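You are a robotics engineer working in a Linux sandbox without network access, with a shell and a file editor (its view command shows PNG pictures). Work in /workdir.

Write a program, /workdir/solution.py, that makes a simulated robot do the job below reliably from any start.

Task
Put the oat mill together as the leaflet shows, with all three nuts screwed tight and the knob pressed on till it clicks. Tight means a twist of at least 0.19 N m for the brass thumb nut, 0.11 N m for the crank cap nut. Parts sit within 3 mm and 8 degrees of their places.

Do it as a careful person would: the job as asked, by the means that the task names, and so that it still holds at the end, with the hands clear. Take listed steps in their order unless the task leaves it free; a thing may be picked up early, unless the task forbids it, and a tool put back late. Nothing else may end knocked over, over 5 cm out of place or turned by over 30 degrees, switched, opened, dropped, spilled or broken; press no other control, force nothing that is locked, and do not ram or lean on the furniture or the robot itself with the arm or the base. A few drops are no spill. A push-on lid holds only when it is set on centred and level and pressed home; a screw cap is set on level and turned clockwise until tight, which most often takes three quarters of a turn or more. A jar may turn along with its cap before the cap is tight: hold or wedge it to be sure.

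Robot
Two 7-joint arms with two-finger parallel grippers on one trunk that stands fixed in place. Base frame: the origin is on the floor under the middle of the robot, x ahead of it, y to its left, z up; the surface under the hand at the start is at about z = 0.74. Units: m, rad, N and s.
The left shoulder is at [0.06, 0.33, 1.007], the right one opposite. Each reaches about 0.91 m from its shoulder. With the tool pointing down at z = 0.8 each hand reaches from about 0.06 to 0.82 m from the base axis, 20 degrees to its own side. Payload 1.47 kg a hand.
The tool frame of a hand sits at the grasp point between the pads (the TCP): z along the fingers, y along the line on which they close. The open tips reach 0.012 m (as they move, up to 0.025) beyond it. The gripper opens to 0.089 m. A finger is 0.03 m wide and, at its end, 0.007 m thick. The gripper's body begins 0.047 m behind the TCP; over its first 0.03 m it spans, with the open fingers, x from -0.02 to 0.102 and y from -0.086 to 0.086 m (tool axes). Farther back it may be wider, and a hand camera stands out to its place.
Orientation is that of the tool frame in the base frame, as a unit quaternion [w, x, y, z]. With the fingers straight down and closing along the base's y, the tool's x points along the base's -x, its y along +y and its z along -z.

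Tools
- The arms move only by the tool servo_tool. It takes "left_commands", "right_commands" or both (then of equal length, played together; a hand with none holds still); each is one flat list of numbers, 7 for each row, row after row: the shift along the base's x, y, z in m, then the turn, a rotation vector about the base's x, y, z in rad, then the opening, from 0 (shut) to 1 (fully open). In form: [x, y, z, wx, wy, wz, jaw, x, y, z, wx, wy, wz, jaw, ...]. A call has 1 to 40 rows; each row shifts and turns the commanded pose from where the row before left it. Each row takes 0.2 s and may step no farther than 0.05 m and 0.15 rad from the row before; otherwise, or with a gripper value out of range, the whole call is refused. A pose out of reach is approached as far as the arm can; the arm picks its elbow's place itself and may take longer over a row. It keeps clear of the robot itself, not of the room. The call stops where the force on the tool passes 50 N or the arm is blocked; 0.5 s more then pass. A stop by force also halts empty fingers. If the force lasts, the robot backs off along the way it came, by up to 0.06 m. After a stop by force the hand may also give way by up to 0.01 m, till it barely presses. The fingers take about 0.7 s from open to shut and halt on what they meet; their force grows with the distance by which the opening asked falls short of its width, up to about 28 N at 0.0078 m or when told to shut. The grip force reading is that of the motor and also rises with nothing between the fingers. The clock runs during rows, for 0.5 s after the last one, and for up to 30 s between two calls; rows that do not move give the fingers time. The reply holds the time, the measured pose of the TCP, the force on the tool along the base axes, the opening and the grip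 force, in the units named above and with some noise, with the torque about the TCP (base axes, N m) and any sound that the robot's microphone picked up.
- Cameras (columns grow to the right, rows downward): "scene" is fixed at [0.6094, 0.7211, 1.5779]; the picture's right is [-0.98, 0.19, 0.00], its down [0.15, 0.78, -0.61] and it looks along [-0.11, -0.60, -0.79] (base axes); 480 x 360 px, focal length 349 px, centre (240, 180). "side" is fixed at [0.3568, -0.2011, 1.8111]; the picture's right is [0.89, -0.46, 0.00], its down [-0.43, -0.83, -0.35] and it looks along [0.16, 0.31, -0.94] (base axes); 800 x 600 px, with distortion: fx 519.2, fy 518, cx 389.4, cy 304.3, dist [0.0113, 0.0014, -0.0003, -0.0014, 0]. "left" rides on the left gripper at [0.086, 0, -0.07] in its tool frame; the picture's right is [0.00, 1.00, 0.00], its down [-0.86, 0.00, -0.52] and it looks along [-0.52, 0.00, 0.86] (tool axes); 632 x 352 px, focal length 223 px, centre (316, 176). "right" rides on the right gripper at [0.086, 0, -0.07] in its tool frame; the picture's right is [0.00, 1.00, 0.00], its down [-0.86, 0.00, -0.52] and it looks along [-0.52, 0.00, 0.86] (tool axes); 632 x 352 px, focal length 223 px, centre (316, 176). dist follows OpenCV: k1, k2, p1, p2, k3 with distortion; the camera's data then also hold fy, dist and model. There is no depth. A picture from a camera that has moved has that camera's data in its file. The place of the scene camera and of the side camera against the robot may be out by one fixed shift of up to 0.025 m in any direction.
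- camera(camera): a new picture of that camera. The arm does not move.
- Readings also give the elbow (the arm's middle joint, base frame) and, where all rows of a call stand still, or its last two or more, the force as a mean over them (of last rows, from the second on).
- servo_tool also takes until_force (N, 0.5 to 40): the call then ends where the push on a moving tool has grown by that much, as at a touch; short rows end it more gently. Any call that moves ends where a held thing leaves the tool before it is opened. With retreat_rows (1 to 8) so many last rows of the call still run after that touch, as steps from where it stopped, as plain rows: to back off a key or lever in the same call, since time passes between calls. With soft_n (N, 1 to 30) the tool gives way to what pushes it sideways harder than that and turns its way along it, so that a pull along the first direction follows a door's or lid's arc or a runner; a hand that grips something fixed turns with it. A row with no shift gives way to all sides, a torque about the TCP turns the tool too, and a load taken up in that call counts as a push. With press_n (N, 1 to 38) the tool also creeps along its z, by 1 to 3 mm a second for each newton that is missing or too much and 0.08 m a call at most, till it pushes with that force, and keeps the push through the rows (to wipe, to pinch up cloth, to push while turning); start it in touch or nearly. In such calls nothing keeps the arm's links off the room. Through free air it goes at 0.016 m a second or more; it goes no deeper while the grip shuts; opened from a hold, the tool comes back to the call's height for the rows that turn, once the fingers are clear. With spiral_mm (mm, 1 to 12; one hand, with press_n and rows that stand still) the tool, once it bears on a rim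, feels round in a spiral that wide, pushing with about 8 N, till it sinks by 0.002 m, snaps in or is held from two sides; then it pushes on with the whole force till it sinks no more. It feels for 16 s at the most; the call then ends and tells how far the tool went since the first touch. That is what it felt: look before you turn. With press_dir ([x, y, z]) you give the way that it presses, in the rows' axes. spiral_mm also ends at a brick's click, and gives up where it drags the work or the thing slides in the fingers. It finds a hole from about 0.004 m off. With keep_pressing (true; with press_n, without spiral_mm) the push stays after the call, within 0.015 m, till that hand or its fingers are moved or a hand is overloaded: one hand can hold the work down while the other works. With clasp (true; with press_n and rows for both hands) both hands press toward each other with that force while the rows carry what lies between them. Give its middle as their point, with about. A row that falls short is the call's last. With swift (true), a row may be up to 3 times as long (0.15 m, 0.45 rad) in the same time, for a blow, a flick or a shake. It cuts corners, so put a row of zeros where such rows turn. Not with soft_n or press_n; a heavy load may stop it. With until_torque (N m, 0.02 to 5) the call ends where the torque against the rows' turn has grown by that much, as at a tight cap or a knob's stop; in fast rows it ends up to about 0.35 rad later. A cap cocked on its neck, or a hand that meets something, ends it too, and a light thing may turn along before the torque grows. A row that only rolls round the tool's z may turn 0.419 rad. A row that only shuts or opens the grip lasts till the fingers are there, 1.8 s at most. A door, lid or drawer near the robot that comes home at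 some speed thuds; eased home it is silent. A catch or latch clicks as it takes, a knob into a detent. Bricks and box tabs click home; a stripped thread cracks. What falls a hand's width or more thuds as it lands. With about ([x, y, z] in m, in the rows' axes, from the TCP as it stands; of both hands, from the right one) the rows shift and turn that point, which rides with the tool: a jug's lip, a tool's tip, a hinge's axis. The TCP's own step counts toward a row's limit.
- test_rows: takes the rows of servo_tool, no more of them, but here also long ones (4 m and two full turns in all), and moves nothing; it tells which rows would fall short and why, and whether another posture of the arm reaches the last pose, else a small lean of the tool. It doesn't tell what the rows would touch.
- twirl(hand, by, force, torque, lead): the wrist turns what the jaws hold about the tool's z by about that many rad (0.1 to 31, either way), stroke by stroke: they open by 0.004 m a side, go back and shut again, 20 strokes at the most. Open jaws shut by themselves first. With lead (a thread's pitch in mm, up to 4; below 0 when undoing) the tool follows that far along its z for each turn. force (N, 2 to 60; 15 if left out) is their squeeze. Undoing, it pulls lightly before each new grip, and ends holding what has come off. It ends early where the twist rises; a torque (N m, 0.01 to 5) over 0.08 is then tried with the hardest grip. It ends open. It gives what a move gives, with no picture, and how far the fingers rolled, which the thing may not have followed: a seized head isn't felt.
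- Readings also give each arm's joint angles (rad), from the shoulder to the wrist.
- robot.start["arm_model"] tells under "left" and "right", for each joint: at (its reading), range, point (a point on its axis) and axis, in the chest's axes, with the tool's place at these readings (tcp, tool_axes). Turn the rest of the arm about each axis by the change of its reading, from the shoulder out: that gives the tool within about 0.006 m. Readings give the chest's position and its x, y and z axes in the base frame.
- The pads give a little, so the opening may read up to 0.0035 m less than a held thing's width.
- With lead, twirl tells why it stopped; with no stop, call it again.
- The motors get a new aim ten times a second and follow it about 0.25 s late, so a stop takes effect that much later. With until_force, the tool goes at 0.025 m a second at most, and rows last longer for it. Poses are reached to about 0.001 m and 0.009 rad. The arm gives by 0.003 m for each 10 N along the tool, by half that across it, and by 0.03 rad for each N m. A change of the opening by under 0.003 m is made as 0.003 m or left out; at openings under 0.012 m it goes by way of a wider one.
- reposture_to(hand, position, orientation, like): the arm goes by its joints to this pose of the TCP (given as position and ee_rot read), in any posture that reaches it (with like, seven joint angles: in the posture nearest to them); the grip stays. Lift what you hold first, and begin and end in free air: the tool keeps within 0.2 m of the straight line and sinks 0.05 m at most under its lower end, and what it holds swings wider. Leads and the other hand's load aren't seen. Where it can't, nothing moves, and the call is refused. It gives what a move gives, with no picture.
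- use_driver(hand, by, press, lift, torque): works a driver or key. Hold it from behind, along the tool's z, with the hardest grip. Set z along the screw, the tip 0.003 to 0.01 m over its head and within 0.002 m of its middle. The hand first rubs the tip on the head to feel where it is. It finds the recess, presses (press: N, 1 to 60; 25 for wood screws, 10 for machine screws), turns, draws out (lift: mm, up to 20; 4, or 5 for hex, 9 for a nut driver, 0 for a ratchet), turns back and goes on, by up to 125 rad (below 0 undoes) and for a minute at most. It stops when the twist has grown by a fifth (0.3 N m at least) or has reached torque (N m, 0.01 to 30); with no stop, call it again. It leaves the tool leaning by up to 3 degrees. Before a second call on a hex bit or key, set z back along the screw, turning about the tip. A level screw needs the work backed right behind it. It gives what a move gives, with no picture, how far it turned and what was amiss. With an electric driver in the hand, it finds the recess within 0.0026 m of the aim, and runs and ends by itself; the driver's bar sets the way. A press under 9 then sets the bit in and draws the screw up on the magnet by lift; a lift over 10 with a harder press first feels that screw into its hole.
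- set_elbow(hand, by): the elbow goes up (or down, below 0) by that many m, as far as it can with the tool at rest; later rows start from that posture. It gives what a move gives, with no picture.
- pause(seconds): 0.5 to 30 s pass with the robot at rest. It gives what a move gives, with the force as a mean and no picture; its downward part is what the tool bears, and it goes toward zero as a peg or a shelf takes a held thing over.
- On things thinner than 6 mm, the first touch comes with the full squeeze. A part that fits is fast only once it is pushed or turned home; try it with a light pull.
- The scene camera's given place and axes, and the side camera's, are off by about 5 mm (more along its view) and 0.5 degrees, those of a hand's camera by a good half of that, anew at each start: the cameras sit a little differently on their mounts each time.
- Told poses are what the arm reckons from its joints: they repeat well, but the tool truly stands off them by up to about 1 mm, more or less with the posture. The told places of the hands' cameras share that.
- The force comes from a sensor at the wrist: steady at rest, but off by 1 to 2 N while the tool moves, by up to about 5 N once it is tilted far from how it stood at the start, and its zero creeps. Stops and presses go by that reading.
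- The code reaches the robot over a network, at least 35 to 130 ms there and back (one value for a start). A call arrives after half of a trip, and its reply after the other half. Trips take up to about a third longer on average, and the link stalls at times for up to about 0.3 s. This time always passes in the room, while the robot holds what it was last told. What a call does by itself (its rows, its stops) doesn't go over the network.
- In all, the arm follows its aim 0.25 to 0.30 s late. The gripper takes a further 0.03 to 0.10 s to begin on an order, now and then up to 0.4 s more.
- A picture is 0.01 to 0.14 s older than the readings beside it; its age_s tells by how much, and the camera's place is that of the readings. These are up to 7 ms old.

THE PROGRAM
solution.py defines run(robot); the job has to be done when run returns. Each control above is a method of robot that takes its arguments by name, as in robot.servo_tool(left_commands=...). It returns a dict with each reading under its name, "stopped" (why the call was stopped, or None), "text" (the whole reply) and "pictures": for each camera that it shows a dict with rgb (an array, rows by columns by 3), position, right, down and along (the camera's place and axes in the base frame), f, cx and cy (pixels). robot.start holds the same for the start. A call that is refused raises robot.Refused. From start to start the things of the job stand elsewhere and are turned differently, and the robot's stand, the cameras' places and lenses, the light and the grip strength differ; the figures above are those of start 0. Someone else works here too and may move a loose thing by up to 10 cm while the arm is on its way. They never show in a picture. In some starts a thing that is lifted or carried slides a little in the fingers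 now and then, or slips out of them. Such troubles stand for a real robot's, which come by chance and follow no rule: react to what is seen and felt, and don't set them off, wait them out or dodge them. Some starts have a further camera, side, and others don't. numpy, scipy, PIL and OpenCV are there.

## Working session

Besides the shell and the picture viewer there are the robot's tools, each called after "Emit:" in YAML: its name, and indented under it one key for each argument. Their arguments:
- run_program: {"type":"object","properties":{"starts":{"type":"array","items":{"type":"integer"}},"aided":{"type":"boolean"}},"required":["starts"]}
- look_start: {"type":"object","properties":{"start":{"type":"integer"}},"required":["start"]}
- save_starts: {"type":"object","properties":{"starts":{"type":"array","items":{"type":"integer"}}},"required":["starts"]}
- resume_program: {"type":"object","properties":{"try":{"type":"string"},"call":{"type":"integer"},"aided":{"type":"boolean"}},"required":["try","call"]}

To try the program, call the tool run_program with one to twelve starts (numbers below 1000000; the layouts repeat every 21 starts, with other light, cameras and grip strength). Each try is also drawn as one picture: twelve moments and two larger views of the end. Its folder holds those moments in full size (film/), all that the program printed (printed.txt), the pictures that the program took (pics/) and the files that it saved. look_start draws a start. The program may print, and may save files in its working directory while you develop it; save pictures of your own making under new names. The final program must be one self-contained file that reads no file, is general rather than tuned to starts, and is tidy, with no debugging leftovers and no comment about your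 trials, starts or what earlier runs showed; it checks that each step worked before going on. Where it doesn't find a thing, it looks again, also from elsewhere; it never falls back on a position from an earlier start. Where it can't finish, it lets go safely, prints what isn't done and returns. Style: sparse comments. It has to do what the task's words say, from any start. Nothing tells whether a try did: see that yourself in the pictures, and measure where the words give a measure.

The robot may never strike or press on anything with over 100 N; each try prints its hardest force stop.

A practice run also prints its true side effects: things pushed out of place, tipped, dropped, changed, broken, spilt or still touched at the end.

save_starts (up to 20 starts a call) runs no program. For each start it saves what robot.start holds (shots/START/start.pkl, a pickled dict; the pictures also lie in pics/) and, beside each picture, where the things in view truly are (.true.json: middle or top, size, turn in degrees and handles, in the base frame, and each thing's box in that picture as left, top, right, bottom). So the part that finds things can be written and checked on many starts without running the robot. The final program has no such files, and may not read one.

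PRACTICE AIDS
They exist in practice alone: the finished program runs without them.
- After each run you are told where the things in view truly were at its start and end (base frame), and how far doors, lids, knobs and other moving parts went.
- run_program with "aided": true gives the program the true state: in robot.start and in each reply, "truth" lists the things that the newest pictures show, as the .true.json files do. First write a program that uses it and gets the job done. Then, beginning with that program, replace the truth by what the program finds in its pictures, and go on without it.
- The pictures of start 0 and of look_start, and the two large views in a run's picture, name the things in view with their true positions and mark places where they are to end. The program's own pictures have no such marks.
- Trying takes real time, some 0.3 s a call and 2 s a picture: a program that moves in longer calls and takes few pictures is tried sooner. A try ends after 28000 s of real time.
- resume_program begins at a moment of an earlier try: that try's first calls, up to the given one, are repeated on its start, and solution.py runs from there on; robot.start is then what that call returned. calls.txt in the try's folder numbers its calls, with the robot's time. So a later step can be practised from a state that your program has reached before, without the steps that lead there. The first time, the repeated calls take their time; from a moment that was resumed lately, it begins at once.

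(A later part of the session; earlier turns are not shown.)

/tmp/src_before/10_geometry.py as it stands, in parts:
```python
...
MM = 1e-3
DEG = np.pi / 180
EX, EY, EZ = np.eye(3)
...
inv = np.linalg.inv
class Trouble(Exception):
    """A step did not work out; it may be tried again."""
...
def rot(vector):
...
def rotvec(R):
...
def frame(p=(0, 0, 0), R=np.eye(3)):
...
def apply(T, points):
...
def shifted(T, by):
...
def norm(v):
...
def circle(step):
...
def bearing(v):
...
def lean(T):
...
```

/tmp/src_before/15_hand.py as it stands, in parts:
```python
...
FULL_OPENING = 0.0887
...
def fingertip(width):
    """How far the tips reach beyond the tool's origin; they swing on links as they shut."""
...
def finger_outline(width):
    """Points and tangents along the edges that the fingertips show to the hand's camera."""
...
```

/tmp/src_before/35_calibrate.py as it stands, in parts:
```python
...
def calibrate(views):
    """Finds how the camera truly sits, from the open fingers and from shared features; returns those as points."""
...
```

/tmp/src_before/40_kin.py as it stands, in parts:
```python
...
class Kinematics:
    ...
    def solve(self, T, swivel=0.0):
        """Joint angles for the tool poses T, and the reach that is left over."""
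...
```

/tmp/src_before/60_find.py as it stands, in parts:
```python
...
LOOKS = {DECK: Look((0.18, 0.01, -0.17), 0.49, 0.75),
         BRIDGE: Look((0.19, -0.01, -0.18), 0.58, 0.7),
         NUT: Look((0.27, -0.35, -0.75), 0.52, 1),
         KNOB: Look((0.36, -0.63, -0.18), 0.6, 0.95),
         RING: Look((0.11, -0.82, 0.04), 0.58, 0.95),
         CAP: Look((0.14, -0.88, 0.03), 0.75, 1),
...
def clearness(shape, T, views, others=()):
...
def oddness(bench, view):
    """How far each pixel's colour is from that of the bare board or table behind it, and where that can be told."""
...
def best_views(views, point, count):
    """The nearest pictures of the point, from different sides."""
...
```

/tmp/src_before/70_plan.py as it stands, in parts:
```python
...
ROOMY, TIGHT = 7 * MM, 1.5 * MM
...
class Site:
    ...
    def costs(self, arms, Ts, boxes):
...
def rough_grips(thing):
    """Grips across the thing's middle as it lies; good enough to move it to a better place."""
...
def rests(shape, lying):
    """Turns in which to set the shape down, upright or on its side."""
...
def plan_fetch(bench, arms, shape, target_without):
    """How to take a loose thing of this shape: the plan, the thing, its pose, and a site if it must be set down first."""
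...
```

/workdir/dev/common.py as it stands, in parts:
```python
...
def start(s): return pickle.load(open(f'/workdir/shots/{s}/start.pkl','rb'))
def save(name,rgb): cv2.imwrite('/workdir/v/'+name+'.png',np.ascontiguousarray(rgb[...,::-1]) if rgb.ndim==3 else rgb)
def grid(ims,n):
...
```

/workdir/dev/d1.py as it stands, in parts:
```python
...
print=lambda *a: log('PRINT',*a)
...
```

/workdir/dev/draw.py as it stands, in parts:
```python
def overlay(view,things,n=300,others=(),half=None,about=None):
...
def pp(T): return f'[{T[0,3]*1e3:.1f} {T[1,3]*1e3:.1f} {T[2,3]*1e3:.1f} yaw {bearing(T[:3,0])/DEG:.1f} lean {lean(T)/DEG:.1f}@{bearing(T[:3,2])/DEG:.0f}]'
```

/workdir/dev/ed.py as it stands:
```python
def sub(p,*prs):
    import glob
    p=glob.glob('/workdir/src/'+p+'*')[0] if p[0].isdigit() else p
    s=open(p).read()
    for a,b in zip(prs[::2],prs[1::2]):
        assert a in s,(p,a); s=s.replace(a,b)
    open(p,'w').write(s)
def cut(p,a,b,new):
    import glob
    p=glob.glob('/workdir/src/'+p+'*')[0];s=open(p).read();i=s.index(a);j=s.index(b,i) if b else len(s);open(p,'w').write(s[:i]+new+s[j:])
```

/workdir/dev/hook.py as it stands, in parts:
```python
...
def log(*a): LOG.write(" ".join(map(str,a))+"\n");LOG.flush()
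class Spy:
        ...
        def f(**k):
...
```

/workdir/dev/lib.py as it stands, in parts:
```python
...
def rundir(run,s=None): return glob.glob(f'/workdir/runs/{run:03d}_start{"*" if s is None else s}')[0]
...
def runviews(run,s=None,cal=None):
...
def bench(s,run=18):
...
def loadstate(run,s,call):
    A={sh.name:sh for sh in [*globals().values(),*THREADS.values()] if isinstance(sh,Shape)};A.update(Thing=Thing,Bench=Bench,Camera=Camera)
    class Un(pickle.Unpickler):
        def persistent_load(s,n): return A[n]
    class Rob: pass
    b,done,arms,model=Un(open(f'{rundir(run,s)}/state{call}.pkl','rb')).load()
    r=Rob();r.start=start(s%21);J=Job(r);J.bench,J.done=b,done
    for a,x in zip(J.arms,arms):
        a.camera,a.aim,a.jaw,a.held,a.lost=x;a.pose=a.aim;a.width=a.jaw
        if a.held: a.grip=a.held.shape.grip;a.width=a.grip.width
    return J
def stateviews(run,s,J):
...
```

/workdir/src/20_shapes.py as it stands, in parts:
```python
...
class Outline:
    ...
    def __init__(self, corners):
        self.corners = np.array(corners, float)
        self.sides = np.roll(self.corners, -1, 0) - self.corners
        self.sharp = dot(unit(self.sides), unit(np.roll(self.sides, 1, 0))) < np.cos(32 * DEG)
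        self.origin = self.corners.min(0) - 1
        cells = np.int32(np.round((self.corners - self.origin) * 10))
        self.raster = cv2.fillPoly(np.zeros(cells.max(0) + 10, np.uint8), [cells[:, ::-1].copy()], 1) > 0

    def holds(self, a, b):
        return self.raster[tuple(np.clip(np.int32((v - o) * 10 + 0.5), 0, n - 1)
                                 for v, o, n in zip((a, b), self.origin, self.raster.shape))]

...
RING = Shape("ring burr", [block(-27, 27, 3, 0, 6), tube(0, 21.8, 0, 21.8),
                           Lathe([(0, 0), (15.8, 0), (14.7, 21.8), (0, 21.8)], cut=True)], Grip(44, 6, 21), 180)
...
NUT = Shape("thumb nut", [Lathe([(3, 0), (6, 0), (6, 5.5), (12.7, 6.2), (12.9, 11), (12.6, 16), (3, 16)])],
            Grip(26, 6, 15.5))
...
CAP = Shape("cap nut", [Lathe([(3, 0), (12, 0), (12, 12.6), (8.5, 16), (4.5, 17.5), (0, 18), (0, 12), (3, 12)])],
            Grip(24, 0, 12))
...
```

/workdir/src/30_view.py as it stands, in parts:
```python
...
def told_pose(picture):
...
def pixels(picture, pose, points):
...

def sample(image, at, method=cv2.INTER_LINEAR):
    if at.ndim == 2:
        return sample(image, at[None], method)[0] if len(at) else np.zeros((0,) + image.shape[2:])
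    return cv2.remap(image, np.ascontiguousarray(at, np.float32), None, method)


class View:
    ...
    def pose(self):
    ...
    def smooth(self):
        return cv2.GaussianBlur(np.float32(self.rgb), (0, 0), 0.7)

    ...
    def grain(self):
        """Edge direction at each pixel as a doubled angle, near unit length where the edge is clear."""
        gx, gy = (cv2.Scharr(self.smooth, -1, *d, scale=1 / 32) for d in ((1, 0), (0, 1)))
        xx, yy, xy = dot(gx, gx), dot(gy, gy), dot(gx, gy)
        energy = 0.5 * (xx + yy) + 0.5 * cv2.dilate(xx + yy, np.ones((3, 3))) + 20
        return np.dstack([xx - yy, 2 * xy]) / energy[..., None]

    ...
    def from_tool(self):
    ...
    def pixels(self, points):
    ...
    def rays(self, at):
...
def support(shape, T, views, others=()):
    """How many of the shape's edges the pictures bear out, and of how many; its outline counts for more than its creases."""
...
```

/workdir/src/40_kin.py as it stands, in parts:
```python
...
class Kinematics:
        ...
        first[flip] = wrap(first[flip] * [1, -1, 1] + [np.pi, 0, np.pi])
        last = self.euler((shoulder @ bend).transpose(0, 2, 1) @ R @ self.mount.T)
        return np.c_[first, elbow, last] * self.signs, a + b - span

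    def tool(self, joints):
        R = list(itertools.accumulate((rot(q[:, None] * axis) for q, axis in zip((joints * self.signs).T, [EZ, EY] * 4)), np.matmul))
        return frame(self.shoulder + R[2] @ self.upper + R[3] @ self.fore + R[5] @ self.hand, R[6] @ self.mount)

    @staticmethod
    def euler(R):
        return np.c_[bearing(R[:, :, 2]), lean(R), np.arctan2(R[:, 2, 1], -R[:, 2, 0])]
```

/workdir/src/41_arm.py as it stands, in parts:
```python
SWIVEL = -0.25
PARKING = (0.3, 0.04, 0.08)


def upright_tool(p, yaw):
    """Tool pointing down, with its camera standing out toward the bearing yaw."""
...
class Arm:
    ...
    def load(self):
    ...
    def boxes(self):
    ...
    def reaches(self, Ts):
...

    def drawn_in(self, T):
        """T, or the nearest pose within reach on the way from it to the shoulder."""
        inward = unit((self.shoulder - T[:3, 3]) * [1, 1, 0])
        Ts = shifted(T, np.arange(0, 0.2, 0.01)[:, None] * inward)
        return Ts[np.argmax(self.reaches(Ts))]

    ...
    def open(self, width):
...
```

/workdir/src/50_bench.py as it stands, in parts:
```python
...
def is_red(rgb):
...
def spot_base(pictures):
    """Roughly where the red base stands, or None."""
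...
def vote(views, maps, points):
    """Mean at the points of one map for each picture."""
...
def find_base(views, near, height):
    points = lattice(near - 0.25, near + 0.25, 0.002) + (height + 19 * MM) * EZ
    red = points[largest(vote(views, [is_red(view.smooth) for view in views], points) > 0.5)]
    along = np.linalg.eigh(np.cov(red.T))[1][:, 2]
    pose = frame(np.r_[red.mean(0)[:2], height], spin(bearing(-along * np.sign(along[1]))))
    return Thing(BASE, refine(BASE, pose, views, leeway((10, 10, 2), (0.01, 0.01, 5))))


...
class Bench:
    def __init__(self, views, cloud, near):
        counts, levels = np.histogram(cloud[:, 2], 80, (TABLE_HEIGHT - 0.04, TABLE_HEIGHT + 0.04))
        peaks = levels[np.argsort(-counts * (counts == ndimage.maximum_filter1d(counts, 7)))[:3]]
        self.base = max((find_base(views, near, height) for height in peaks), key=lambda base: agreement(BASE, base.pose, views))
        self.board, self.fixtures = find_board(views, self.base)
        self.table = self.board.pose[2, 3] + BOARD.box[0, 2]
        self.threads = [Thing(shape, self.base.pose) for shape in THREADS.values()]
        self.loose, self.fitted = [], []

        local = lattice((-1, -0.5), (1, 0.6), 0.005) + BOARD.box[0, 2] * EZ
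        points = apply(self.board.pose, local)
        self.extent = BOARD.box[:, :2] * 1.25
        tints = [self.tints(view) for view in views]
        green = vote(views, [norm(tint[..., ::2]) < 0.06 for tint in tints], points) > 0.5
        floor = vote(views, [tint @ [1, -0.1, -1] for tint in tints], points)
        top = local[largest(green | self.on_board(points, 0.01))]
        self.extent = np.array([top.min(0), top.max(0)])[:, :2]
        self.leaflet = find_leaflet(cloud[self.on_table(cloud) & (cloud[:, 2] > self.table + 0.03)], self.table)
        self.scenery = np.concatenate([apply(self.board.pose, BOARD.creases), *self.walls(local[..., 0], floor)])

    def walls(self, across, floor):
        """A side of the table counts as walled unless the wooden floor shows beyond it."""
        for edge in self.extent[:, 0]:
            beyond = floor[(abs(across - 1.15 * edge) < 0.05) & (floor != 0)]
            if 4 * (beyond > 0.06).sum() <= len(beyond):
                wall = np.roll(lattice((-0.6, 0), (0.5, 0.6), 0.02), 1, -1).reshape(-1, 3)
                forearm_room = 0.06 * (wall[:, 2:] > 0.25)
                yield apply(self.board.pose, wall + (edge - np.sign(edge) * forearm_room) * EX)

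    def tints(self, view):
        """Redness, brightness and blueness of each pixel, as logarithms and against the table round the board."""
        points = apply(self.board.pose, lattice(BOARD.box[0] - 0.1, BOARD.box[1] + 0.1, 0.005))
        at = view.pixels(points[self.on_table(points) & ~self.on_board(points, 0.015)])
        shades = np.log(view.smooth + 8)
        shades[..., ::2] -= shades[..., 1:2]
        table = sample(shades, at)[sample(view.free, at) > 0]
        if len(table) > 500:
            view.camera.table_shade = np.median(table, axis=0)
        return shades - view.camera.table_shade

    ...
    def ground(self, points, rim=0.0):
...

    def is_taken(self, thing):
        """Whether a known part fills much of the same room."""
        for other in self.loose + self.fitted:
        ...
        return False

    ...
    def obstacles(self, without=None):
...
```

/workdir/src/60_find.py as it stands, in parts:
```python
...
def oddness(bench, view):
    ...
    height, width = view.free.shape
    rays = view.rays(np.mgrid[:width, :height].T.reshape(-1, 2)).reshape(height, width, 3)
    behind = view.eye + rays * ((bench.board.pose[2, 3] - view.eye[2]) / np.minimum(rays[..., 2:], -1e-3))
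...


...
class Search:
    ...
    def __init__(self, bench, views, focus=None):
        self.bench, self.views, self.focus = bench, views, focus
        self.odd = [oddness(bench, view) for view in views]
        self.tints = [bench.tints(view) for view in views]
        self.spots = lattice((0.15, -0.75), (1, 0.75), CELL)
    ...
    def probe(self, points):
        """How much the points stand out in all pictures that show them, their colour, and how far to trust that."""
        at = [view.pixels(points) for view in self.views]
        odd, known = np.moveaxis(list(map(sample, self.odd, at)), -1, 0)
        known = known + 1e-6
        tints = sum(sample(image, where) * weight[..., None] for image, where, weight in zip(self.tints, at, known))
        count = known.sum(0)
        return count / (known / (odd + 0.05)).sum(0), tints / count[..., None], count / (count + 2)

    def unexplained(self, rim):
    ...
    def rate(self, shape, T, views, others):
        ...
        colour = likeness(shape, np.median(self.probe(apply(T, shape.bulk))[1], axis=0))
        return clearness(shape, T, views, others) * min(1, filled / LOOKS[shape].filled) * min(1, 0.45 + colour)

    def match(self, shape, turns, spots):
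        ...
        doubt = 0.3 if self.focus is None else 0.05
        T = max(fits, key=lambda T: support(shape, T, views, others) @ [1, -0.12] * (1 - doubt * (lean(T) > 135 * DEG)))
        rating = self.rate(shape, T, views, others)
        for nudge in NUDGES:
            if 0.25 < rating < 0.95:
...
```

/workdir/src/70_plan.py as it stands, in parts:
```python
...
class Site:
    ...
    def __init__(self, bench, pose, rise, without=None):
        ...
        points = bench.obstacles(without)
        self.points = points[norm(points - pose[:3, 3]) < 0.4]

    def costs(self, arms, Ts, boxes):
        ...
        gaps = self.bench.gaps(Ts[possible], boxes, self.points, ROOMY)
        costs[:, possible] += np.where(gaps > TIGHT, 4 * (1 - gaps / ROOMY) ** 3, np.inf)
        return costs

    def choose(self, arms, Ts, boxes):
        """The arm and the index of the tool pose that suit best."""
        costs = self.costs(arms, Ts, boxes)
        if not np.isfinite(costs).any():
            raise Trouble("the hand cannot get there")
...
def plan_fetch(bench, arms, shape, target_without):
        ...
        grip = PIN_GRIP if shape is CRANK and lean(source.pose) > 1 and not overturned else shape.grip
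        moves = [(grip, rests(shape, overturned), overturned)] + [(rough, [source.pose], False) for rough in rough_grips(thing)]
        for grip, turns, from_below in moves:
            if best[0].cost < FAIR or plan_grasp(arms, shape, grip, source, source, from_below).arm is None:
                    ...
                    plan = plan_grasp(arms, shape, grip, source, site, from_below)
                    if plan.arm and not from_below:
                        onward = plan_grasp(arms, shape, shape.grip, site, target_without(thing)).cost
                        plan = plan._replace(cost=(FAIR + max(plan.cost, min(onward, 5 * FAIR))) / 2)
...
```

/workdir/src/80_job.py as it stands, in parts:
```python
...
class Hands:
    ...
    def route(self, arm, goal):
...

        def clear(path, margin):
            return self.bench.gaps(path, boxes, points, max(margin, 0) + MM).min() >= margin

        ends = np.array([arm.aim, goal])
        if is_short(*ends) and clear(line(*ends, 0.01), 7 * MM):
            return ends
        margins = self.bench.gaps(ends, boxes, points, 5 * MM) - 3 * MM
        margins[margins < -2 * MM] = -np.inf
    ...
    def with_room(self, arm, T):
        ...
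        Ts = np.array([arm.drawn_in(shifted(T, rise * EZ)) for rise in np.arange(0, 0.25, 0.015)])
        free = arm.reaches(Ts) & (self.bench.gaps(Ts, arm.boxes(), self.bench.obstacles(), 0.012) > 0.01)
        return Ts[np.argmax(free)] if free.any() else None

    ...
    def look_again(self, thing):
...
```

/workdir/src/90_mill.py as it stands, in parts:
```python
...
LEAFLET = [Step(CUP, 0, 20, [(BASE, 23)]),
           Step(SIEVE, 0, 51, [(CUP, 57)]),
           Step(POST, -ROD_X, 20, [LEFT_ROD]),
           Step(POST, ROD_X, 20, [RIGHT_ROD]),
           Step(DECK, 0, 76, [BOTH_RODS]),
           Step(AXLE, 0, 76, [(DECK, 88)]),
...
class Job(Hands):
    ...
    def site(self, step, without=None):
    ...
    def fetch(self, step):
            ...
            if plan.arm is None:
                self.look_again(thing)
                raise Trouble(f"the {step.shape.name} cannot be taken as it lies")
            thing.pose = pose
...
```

View /workdir/v/a.png

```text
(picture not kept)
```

```bash
cd /workdir/dev; cat > a1.py <<'E'
from lib import *
import lib
ls=lib.least_squares
def spy(f,x,**k):
    r=ls(f,x,**k);print('  ',r.x.round(2),len(r.fun),'med %.3f'%np.median(abs(r.fun[:300])));return r
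lib.least_squares=spy
ims=[]
for s in (38,39):
  V,C=runviews(28,s)
  for own in (V[:13],V[13:26]):
    print(s,own[0].side);calibrate(own)
    if s==38:
        b=View(dict(own[0].picture,rgb=np.mean([v.rgb for v in own],0)),own[0].camera,FULL_OPENING).from_tool()
        im=cv2.resize(b.rgb,None,fx=5,fy=5,interpolation=cv2.INTER_CUBIC)
        for p in b.pixels(finger_outline(FULL_OPENING)[0]): cv2.circle(im,tuple(np.int32((p+.5)*5)),1,(0,255,255),-1)
        ims.append(im[600:1250,750:1350])
save('a',grid(ims,2))
E
python a1.py
```

```text
38 left
   [-0.78  3.68 -9.72  0.01 -0.05  0.24] 3530 med 0.721
   [ -1.33   3.58 -10.21  -0.02   0.     0.22] 7551 med 0.534
   [ -1.38   3.53 -10.19  -0.05   0.02   0.21] 7601 med 0.414
   [ -1.39   3.54 -10.19  -0.05   0.02   0.2 ] 7522 med 0.349
38 right
   [-0.88  1.07 -4.64  0.16 -0.04 -0.06] 4671 med 0.771
   [-1.1   1.33 -4.73  0.22 -0.02 -0.08] 9037 med 0.684
   [-1.15  1.26 -4.7   0.19 -0.   -0.1 ] 9536 med 0.532
   [-1.16  1.26 -4.69  0.18  0.   -0.1 ] 9724 med 0.448
39 left
   [-1.83  0.14 -0.21  0.04 -0.33  0.5 ] 2466 med 0.523
   [-2.74  0.07 -0.19  0.03 -0.24  0.48] 6328 med 0.429
   [-2.78  0.04 -0.18  0.02 -0.23  0.47] 6279 med 0.339
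   [-2.78  0.02 -0.22  0.02 -0.22  0.46] 6186 med 0.305
39 right
   [-1.51 -0.26  1.83  0.37  0.05 -0.17] 4283 med 0.595
   [-1.63 -0.33  1.92  0.38  0.06 -0.18] 8409 med 0.499
   [-1.66 -0.37  1.93  0.37  0.07 -0.19] 8542 med 0.452
   [-1.67 -0.37  1.93  0.37  0.07 -0.19] 8543 med 0.308
```

View /workdir/v/a.png

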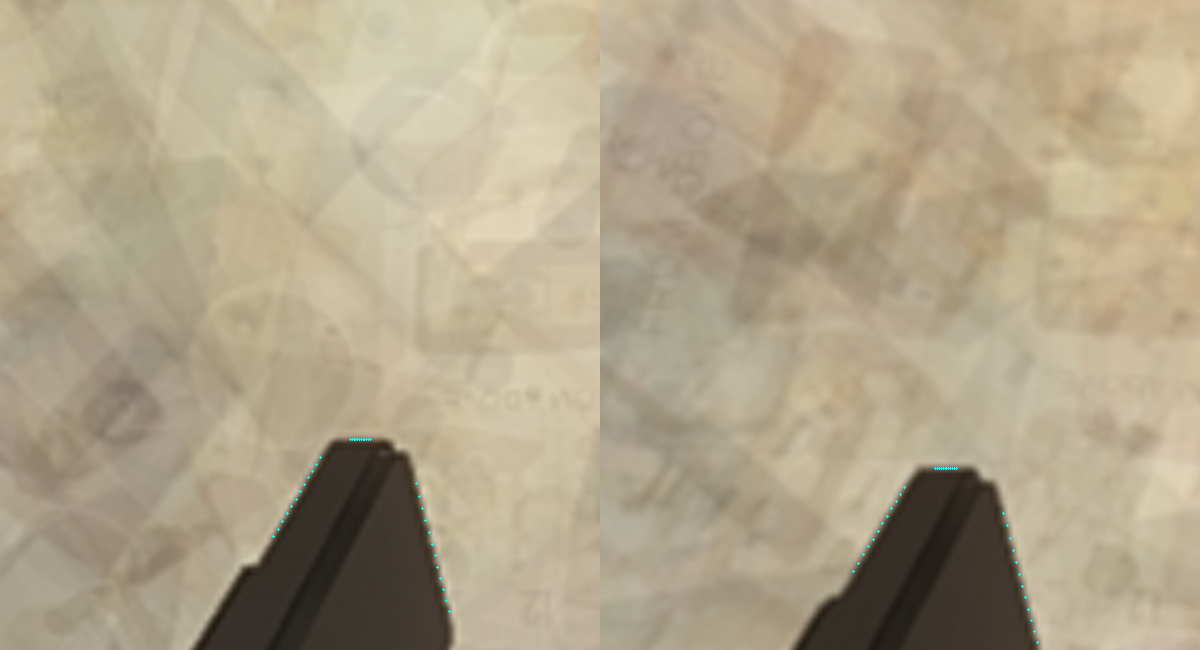

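```bash
cd /workdir/dev; cat > a1.py <<'E'
from lib import *
st=sorted(int(f.split('state')[1][:-4]) for f in glob.glob(rundir(28,38)+'/state*'))
J=loadstate(28,38,[c for c in st if c<690][-1]);V=stateviews(28,38,J)
ims=[]
for n in (149,150,151,153,156,157,158,166):
    v=V[n];im=cv2.resize(v.rgb[150:310,226:406],None,fx=2,fy=2,interpolation=cv2.INTER_CUBIC)
    for y in range(0,320,40): im[y,::6]=(0,255,255)
    cv2.putText(im,f"{n} #{v.picture['call']}",(2,14),0,.5,(255,0,0),1);ims.append(im)
save('a',grid(ims,4))
E
python a1.py; grep -h "SLID\|slipped" ../runs/02[2-8]*/log.txt | sort | uniq -c
```

```text
      1   SLID axle 15
      1   SLID bridge 3
      1   SLID burr deck 2
      1   SLID burr deck 5
      6   SLID cone burr 1
      2   SLID cone burr 2
      1   SLID flour cup 5
      1   SLID flour sieve 1
      1   SLID flour sieve 11
      7   SLID ring burr 4
      1   SLID spacer post 1
      1   SLID spacer post 2
      1 PRINT Trying again: the axle slipped out of the fingers.
      1 PRINT Trying again: the burr deck slipped out of the fingers.
      2 PRINT Trying again: the flour cup slipped out of the fingers.
      1 PRINT Trying again: the thumb nut slipped out of the fingers.
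```

View /workdir/v/a.png

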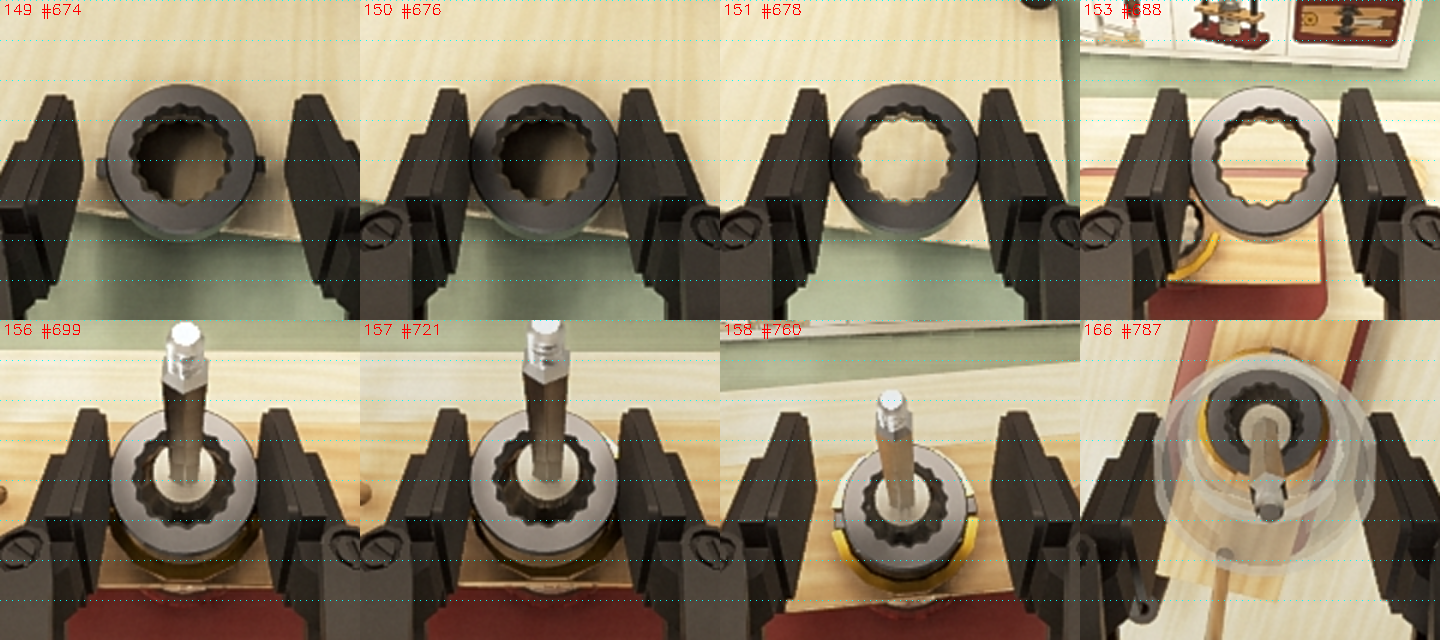

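```bash
cd /workdir; for f in runs/02[2-8]*/log.txt; do grep -B4 "slipped out" $f | grep "#" | tail -2 | sed 's/  */ /g' | cut -c1-200; done; cd dev; cat p1.py | cut -c1-200; cat > a1.py <<'E'
from lib import *
st=sorted(int(f.split('state')[1][:-4]) for f in glob.glob(rundir(28,38)+'/state*'));print(st)
J=loadstate(28,38,[c for c in st if c<1111][-1]);V=stateviews(28,38,J)
t=[t for t in J.bench.loose if t.shape is NUT][0];print(pp(t.pose),apply(inv(J.bench.board.pose),t.centre))
vs=best_views(V[-30:],t.centre,4)
save('a',grid([overlay(v,[(NUT,t.pose)],330,half=.05) for v in vs],4))
E
python a1.py
```

```text
 #344 584s r servo 3 [ 9. 4.3 -32.2] -> [675.4 -35. 973.2] F [-0.5 0.1 0. ] w5.5 
 #346 586s r servo 6 [-86.4 -50.3 0. ] -> [588.4 -85.7 973.3] F [-0.4 0.2 0.6] w0.0 {'stopped': 'stopped in row 6 (right hand): the held thing left the tool'} 
 #113 183s l servo 7 [ 0. 0. 30.] -> [395.9 177. 806.7] F [ 0.3 0.1 -0.8] w53.6 
 #115 185s l servo 9 [ 0. 0. 175.] -> [395.8 176.3 917.6] F [ 0.2 -0.1 0.2] w0.0 {'stopped': 'stopped in row 6 (left hand): the held thing left the tool'} 
 #897 1627s r servo 2 [0. 0. 8.2] -> [ 696.1 -342.8 989.9] F [ 0.4 -0.3 -1.4] w25.9 
 #898 1630s r repos -> [670.4 -72.5 991.1] F [-1.8 5.4 -1.2] w0.0 {'stopped': 'stopped (right hand): the held thing left the tool', 'heard': 'thud', 'stopped (right hand)': 'the held thing left the to
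from lib import *
import sys
RUN=int(sys.argv[1]);R=pickle.load(open(f'found{RUN}.pkl','rb'))
class Rob: pass
def mkjob(s):
    r=Rob();r.start=start(s);J=Job(r);b=J.bench=bench(s,RUN);b.loose=[Thing(SHAPES[x['name']],x['T']) for x in R if x['s']==s]
    for a in J.arms: a.pose=a.aim=a.parking
    return J,b
def job(s):
    J,b=mkjob(s);o=[];t0=time.time()
    for st in LEAFLET:
        t=time.time();p,th,pose,site=plan_fetch(b,J.arms,st.shape,functools.partial(J.site,st));t=time.time()-t
        o.append(f"{st.shape.name.split()[-1][:3] if 'burr' not in st.shape.name[4:] else st.shape.name[:3]} {p.cost:.1f}{p.arm.side[0] if p.arm else ''}{'*' if site else ''}"+(f'({t:.0f}s)' if t>5 el
        b.loose.remove(th);th.pose=J.place_at(st,st.lips[-1],st.seat);b.fitted.append(th)
    print(s,b.base.pose[:2,3].round(2),' '.join(o),flush=True)
if __name__=='__main__': pmap(job,eval(sys.argv[2]))
[107, 133, 169, 275, 343, 371, 482, 524, 533, 575, 606, 666, 760, 793, 821, 849, 883, 898, 1027, 1086, 1112, 1138, 1164, 1190, 1216, 1242]
[719.3 -77.9 756.2 yaw 129.3 lean 173.5@-12] [ 0.0687  0.1827 -0.0001]
```

View /workdir/v/a.png

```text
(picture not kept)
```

```bash
cd /workdir/dev; sed -n 1,12p world21.py | cut -c1-260; cat > a1.py <<'E'
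from lib import *
J=loadstate(28,39,619);nut=J.bench.fitted[-1];g=CAP.grip
over=nut.pose[:3,3]+((g.low+1.5)*MM+fingertip(g.width))*EZ;print(over)
for a in J.arms:
    T=upright_tool(over,bearing(over-a.shoulder)+circle(30))
    print(a.side,a.shoulder,norm((over-a.shoulder)[:2]),[a.kinematics.solve(shifted(T[:1],z*EZ),SWIVEL)[1]*1e3 for z in(-.006,0,.015)],a.kinematics.solve(T[:1],SWIVEL)[0])
import json
for s in range(23):
    st=start(s);t=[x for f in glob.glob(f'/workdir/shots/{s}/pics/*true.json') for x in (lambda d:d['things'] if isinstance(d,dict) and 'things' in d else d)(json.load(open(f)))]
    if s==0: print({x['name'] for x in t})
E
python a1.py
```

```text
def P(x,y,z,yaw=0,l=0,az=0): return frame(np.array([x,y,z])*MM,rot(swing(EZ,EZ*np.cos(l*DEG)+np.sin(l*DEG)*heading(az*DEG))))@spin(yaw*DEG)
def world21():
    b=Bench();b.table=.740
    sh=Shape('board',[block(-159,159,362,0,9)],'pine',step=9);b.board=Thing(sh,P(591,85,740))
    b.base=Thing(BASE,P(632,89.2,749,-90))
    b.loose=[Thing(s,P(*p)) for s,p in[(CUP,(433.4,244,749.2)),(SIEVE,(480.4,445.3,749.2)),(POST,(392.3,131.6,740.2)),(POST,(729,99.5,749)),(POST,(682,350,749)),(POST,(723,483,740)),(RING,(511.2,240,749.2,28)),(HOPPER,(555.6,462.6,746.4,90,13.2,90)),(NUT,(481.
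    b.scenery=np.r_[np.array([[.79+.5*z,y,.74+z] for z in np.arange(0,.28,.01) for y in np.arange(-.12,.34,.01)]),apply(b.board.pose,sh.creases),np.array([[x,-.52,z] for x in np.arange(.3,.9,.015) for z in np.arange(.74,1.3,.015)])]
    return b
CAL21={'left':[-1.14,-2.14,-4.06,-0.11,0.14,-0.24],'right':[0.44,-0.3,-5.15,0.37,-0.11,-0.14]}
MODEL= {"left": {"at": [1.44723, -0.67719, -0.84177, 2.16229, -0.49079, 1.48231, -2.36544], "range": [[-3.05433, 3.05433], [-2.02458, 2.05949], [-3.05433, 3.05433], [-0.05236, 3.15905], [-3.05433, 3.05433], [-1.65806, 3.10669], [-3.05433, 3.05433]], "point": [Traceback (most recent call last):
  File "/workdir/dev/a1.py", line 2, in <module>
    J=loadstate(28,39,619);nut=J.bench.fitted[-1];g=CAP.grip
  File "/workdir/dev/lib.py", line 50, in loadstate
    b,done,arms,model=Un(open(f'{rundir(run,s)}/state{call}.pkl','rb')).load()
                         ~~~~^^^^^^^^^^^^^^^^^^^^^^^^^^^^^^^^^^^^^^^^^
FileNotFoundError: [Errno 2] No such file or directory: '/workdir/runs/028_start39/state619.pkl'
```

```bash
cd /workdir/dev; ls ../runs/028_start39 | tr '\n' ' '; grep STEP ../runs/028_start39/log.txt | tail -9 | tr '\n' ';'; echo; cat common.py | cut -c1-200 | head -10; python - <<'E'
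import json,glob
d=json.load(open(sorted(glob.glob('/workdir/shots/0/pics/*true.json'))[2]));print(str(d)[:400]); 
E
```

```text
calls.txt film film.png fits.pkl log.txt pics printed.txt solution.py state107.pkl state139.pkl state171.pkl state199.pkl state228.pkl state262.pkl state292.pkl state325.pkl state360.pkl state393.pkl state421.pkl state448.pkl state483.pkl state522.pkl state560.pkl state593.pkl state620.pkl views.pkl STEP 13 thumb nut call 522;STEP 14 crank call 560;STEP 15 cap nut call 593;STEP 15 cap nut call 620;STEP 15 cap nut call 620;STEP 15 cap nut call 620;STEP 15 cap nut call 620;STEP 15 cap nut call 620;STEP 15 cap nut call 620;
import os;os.environ["OPENBLAS_NUM_THREADS"]="1"
import json,pickle,glob,numpy as np,cv2
def truth(s):
    out=[]
    for f in sorted(glob.glob(f'/workdir/shots/{s}/pics/*.true.json')):
        for t in json.load(open(f))['things']:
            c=t.get('centre') or t.get('top')
            if not any(o['name']==t['name'] and (o.get('centre') or o.get('top'))==c for o in out): out.append(t)
    return sorted(out,key=lambda t:t['name'])
def start(s): return pickle.load(open(f'/workdir/shots/{s}/start.pkl','rb'))
{'time_s': 0.0, 'things': [{'name': 'flour cup', 'centre': [0.434, 0.244, 0.767], 'size': [0.054, 0.054, 0.037], 'yaw': 93.0, 'tilt': 0, 'foot_top_z': [0.749, 0.786], 'box': [256, 208, 277, 232]}, {'name': 'flour sieve', 'centre': [0.481, 0.445, 0.758], 'size': [0.054, 0.054, 0.018], 'yaw': 94.0, 'tilt': 0, 'foot_top_z': [0.749, 0.767], 'box': [255, 285, 278, 309]}, {'name': 'spacer post', 'centre
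```

```bash
cd /workdir/dev; cat > a1.py <<'E'
from lib import *
J=loadstate(28,39,620);nut=J.bench.fitted[-1];g=CAP.grip
over=nut.pose[:3,3]+((g.low+1.5)*MM+fingertip(g.width))*EZ;print(over)
for a in J.arms:
    T=upright_tool(over,bearing(over-a.shoulder)+circle(30))
    print(a.side,a.shoulder,norm((over-a.shoulder)[:2]),[a.kinematics.solve(shifted(T[:1],z*EZ),SWIVEL)[1]*1e3 for z in(-.006,0,.015)],a.kinematics.solve(T[:1],SWIVEL)[0])
class Rob: pass
o=[]
for s in range(23):
    r=Rob();r.start=start(s);J=Job(r);m=spot_base([p for k,p in r.start['pictures'].items() if k!='side'])
    o.append(f"{s}:{m[:2].round(2)} {[round(norm((m-a.shoulder)[:2]),2).item() for a in J.arms]} z{J.arms[0].shoulder[2]:.3f}" if m is not None else f'{s}:-')
print(*o,sep='; ')
E
python a1.py
```

```text
[ 0.682  -0.0122  0.9615]
left [0.0601 0.3301 1.0072] 0.7099184962872971 [array([-14.5761]), array([-16.3651]), array([-21.0518])] [[ 0.4482  1.0924  0.2689  0.3996 -0.2391  1.6621  0.049 ]]
right [ 0.0601 -0.3299  1.0072] 0.6983642077032725 [array([-3.5224]), array([-5.3416]), array([-10.1067])] [[ 0.5275  1.0872 -0.2692  0.3998  0.2388  1.667  -0.049 ]]
0:[0.63 0.09] [0.62, 0.71] z1.007; 1:[ 0.62 -0.  ] [0.65, 0.65] z1.007; 2:[ 0.63 -0.06] [0.69, 0.63] z1.007; 3:[0.63 0.08] [0.62, 0.7] z1.007; 4:[0.67 0.08] [0.66, 0.73] z1.007; 5:[0.67 0.03] [0.68, 0.7] z1.007; 6:[0.49 0.06] [0.51, 0.57] z1.007; 7:[0.63 0.09] [0.62, 0.7] z1.007; 8:[0.63 0.04] [0.64, 0.68] z1.007; 9:[ 0.58 -0.01] [0.62, 0.61] z1.007; 10:[ 0.63 -0.04] [0.68, 0.64] z1.007; 11:[0.58 0.05] [0.59, 0.64] z1.007; 12:[ 0.53 -0.01] [0.58, 0.57] z1.007; 13:[0.48 0.04] [0.51, 0.56] z1.007; 14:[0.59 0.14] [0.56, 0.71] z1.007; 15:[0.69 0.06] [0.68, 0.74] z1.007; 16:[ 0.57 -0.01] [0.62, 0.6] z1.007; 17:[ 0.58 -0.01] [0.62, 0.61] z1.007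; 18:[0.67 0.  ] [0.7, 0.7] z1.007; 19:[0.63 0.05] [0.63, 0.68] z1.007; 20:[0.68 0.02] [0.7, 0.71] z1.007; 21:[0.63 0.11] [0.61, 0.72] z1.007; 22:[ 0.62 -0.  ] [0.65, 0.65] z1.007
```

```bash
cd /workdir/dev; rm -rf /tmp/src_before; cp -r ../src /tmp/src_before; cat > e5.py <<'E'
from ed import *
sub('20','''        cells = np.int32(np.round((self.corners - self.origin) * 10))
''','''        self.scale = min(10, 1000 / abs(self.corners).max())
        cells = np.int32(np.round((self.corners - self.origin) * self.scale))
''','np.int32((v - o) * 10 + 0.5)','np.int32((v - o) * self.scale + 0.5)')
sub('30','''def sample(image, at, method=cv2.INTER_LINEAR):
''','''def packed(values):
    """The values in hundredths, which take half the room; sample unpacks them."""
    return np.int16(np.round(100 * values))


def sample(image, at, method=cv2.INTER_LINEAR):
''','''    return cv2.remap(image, np.ascontiguousarray(at, np.float32), None, method)
''','''    values = cv2.remap(image, np.ascontiguousarray(at, np.float32), None, method)
    return values * np.float32(0.01) if image.dtype == np.int16 else values
''','return cv2.GaussianBlur(np.float32(self.rgb), (0, 0), 0.7)','return packed(cv2.GaussianBlur(np.float32(self.rgb), (0, 0), 0.7))',
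'cv2.Scharr(self.smooth, -1, *d, scale=1 / 32)','cv2.Scharr(self.smooth, cv2.CV_32F, *d, scale=0.01 / 32)',
'return np.dstack([xx - yy, 2 * xy]) / energy[..., None]','return packed(np.dstack([xx - yy, 2 * xy]) / energy[..., None])')
sub('50','[is_red(view.smooth) for view in views]','(is_red(view.rgb) for view in views)','np.log(view.smooth + 8)','np.log(np.float32(view.smooth) / 100 + 8)',
'''        tints = [self.tints(view) for view in views]
        green = vote(views, [norm(tint[..., ::2]) < 0.06 for tint in tints], points) > 0.5
        floor = vote(views, [tint @ [1, -0.1, -1] for tint in tints], points)
''','''        green = vote(views, (norm(self.tints(view)[..., ::2]) < 0.06 for view in views), points) > 0.5
        floor = vote(views, (self.tints(view) @ [1, -0.1, -1] for view in views), points)
''','''                forearm_room = 0.06 * (wall[:, 2:] > 0.25)
                yield apply(self.board.pose, wall + (edge - np.sign(edge) * forearm_room) * EX)
''','''                yield apply(self.board.pose, wall + edge * EX)
''','''    def is_taken(self, thing):''','''    def soundness(self, shape, T):
        """One, or less where the pose would sink the shape into the ground."""
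        points = apply(T, shape.hull)
        return np.clip(1.5 - (self.ground(points, -3 * MM) - points[:, 2]).max() / (5 * MM), 0.3, 1)

    def is_taken(self, thing):''','''        self.loose, self.fitted = [], []
''','''        self.loose, self.fitted, self.failed_grasps = [], [], []
''')
sub('60','''    rays = view.rays(np.mgrid[:width, :height].T.reshape(-1, 2)).reshape(height, width, 3)''','''    rays = np.float32(view.rays(np.mgrid[:width, :height].T.reshape(-1, 2))).reshape(height, width, 3)''',
'[oddness(bench, view) for view in views]','[packed(oddness(bench, view)) for view in views]','[bench.tints(view) for view in views]','[packed(bench.tints(view)) for view in views]',
'''        at = [view.pixels(points) for view in self.views]
        odd, known = np.moveaxis(list(map(sample, self.odd, at)), -1, 0)
        known = known + 1e-6
        tints = sum(sample(image, where) * weight[..., None] for image, where, weight in zip(self.tints, at, known))
        count = known.sum(0)
        return count / (known / (odd + 0.05)).sum(0), tints / count[..., None], count / (count + 2)
''','''        count = plainness = colour = 0
        for view, oddities, tints in zip(self.views, self.odd, self.tints):
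            at = view.pixels(points)
            odd, known = np.moveaxis(sample(oddities, at) + 1e-6, -1, 0)
            count += known
            plainness += known / (odd + 0.05)
            colour += sample(tints, at) * known[..., None]
        return count / plainness, colour / count[..., None], count / (count + 2)
''','''        T = max(fits, key=lambda T: support(shape, T, views, others) @ [1, -0.12] * (1 - doubt * (lean(T) > 135 * DEG)))
''','''        T = max(fits, key=lambda T: support(shape, T, views, others) @ [1, -0.12]
                * self.bench.soundness(shape, T) * (1 - doubt * (lean(T) > 135 * DEG)))
''','''        return clearness(shape, T, views, others) * min(1, filled / LOOKS[shape].filled) * min(1, 0.45 + colour)
''','''        return (clearness(shape, T, views, others) * self.bench.soundness(shape, T)
                * min(1, filled / LOOKS[shape].filled) * min(1, 0.45 + colour))
''')
cut('40','    def tool(self, joints):','    @staticmethod','''    def links(self, joints):
        """Turns of the seven links, and the place of the wrist."""
        R = list(itertools.accumulate((rot(q[:, None] * axis) for q, axis in zip((joints * self.signs).T, [EZ, EY] * 4)), np.matmul))
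        return R, self.shoulder + R[2] @ self.upper + R[3] @ self.fore

    def tool(self, joints):
        R, wrist = self.links(joints)
        return frame(wrist + R[5] @ self.hand, R[6] @ self.mount)

''')
sub('41','PARKING = (0.3, 0.04, 0.08)\n','PARKING = (0.3, 0.04, 0.08)\nFOREARM_RADIUS = 0.07\n','''    def drawn_in(self, T):''','''    def forearm_gaps(self, Ts, obstacles):
        R, wrist = self.kinematics.links(self.kinematics.solve(Ts, SWIVEL)[0])
        axis = wrist - np.arange(0, 0.3, 0.04)[:, None, None] * R[3][:, :, 2]
        return obstacles.query(axis, distance_upper_bound=0.12)[0].min(0) - FOREARM_RADIUS

    def drawn_in(self, T):''')
sub('70','''        self.points = points[norm(points - pose[:3, 3]) < 0.4]
''','''        self.points, self.tree = points[norm(points - pose[:3, 3]) < 0.4], cKDTree(points)
''','''        costs[:, possible] += np.where(gaps > TIGHT, 4 * (1 - gaps / ROOMY) ** 3, np.inf)
''','''        costs[:, possible] += np.where(gaps > TIGHT, 4 * (1 - gaps / ROOMY) ** 3, np.inf)
        for arm, row, possible in zip(arms, costs, np.isfinite(costs)):
            if possible.any():
                row[possible] += np.where(arm.forearm_gaps(Ts[possible], self.tree) > ROOMY, 0, np.inf)
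        for T in self.bench.failed_grasps:
            costs += 2 * np.exp(-(norm((Ts - T)[:, :3, 3]) / 0.03) ** 2 - (norm(rotvec(Ts @ inv(T))) / 0.6) ** 2)
''','''        moves = [(grip, rests(shape, overturned), overturned)] + [(rough, [source.pose], False) for rough in rough_grips(thing)]
''','''        moves = [(grip, rests(shape, overturned), overturned)] + [(grip, [source.pose], True)] * int(overturned)
        moves += [(rough, [source.pose], False) for rough in rough_grips(thing)]
''','''                    if plan.arm and not from_below:
''','''                    if plan.arm and not (overturned and lean(site.pose) < 95 * DEG):
''')
sub('80','''
        def clear(path, margin):
            return self.bench.gaps(path, boxes, points, max(margin, 0) + MM).min() >= margin
''','''        tree = cKDTree(points)

        def gaps(Ts, enough):
            return np.minimum(self.bench.gaps(Ts, boxes, points, enough), arm.forearm_gaps(Ts, tree) + 0.01)

        def clear(path, margin):
            return gaps(path, max(margin, 0) + MM).min() >= margin
''','margins = self.bench.gaps(ends, boxes, points, 5 * MM) - 3 * MM','margins = gaps(ends, 5 * MM) - 3 * MM',
'''        free = arm.reaches(Ts) & (self.bench.gaps(Ts, arm.boxes(), self.bench.obstacles(), 0.012) > 0.01)
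''','''        points = self.bench.obstacles()
        free = arm.reaches(Ts) & (self.bench.gaps(Ts, arm.boxes(), points, 0.012) > 0.01) & (arm.forearm_gaps(Ts, cKDTree(points)) > 0)
''','''            self.look_again(thing)
            raise Trouble(f"the fingers missed''','''            bench.failed_grasps.append(grasp)
            self.look_again(thing)
            raise Trouble(f"the fingers missed''')
sub('lib.py','J.bench,J.done=b,done','J.bench,J.done=b,done;b.__dict__.setdefault("failed_grasps",[])')
E
python e5.py; python m1.py; cat > a1.py <<'E'
from lib import *
J=loadstate(28,34,341)
t=time.time();p,th,pose,site=plan_fetch(J.bench,J.arms,RING,functools.partial(J.site,LEAFLET[7]));print(p.cost,p.arm.side,180-lean(p.grasp)/DEG,site and pp(site.pose),time.time()-t)
V=stateviews(28,34,J);print(J.arms[1].forearm_gaps(shifted(V[104].tool,np.array([[0,0,0],[0,.016,-.007]])),cKDTree(J.bench.obstacles())))
E
python a1.py
```

```text
imports: anon 42 file 47 peak 90 cpu 1
shapes: anon 89 file 50 peak 141 cpu 2
views: anon 83 file 53 peak 235 cpu 3
calibrate: anon 164 file 58 peak 223 cpu 9
bench: anon 231 file 59 peak 291 cpu 18
search init: anon 282 file 59 peak 342 cpu 23
find: anon 313 file 61 peak 375 cpu 62
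16
freed: anon 313 file 61 peak 375 cpu 62
plan: anon 313 file 61 peak 375 cpu 68
5.4755888400397446 left 59.999999999999986 None 7.482277154922485
[0.0201 0.0111]
```

```bash
cd /workdir/dev; cat > a1.py <<'E'
from lib import *
J=loadstate(28,34,341);V=stateviews(28,34,J);a=J.arms[1];b=J.bench
P=apply(b.base.pose,np.array([[-66,0,168],[0,0,189],[66,0,168]])*MM)
for d in ([0,0,0],[-.001,.0185,-.025]):
    q=a.kinematics.solve(shifted(V[104].tool,np.array([d])),SWIVEL)[0];R,w=a.kinematics.links(q)
    print(q,w);print(((P-w)@R[4][0]*1e3).round())
s=start(13);p=s['pictures']['scene'];im=cv2.resize(p['rgb'],None,fx=2.5,fy=2.5,interpolation=cv2.INTER_CUBIC)
class Rob: pass
r=Rob();r.start=s;J=Job(r)
for a in J.arms:
    R,w=a.kinematics.links(a.joints[None]);T=told_pose(p)
    for k in (0,.12,.28):
        c=w[0]-k*R[3][0,:,2];u=pixels(p,T,c);cv2.circle(im,tuple(np.int32((u+.5)*2.5)),int(.07*p['f']*2.5/((c-T[:3,3])@T[:3,2])),(255,0,0),1)
save('a',im[:500,500:])
E
python a1.py
```

```text
[[ 0.7717  0.946  -0.3097  1.3417  1.605   1.0502 -2.0867]] [[ 0.5447 -0.0149  0.9833]]
[[147. -20.  32.]
 [ 88. -36.  -1.]
 [ 38. -83.  -7.]]
[[ 0.7787  1.0281 -0.2921  1.2636  1.6281  1.0215 -2.0866]] [[0.5437 0.0036 0.9583]]
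[[125.  -9.  15.]
 [ 67. -25. -19.]
 [ 18. -73. -27.]]
```

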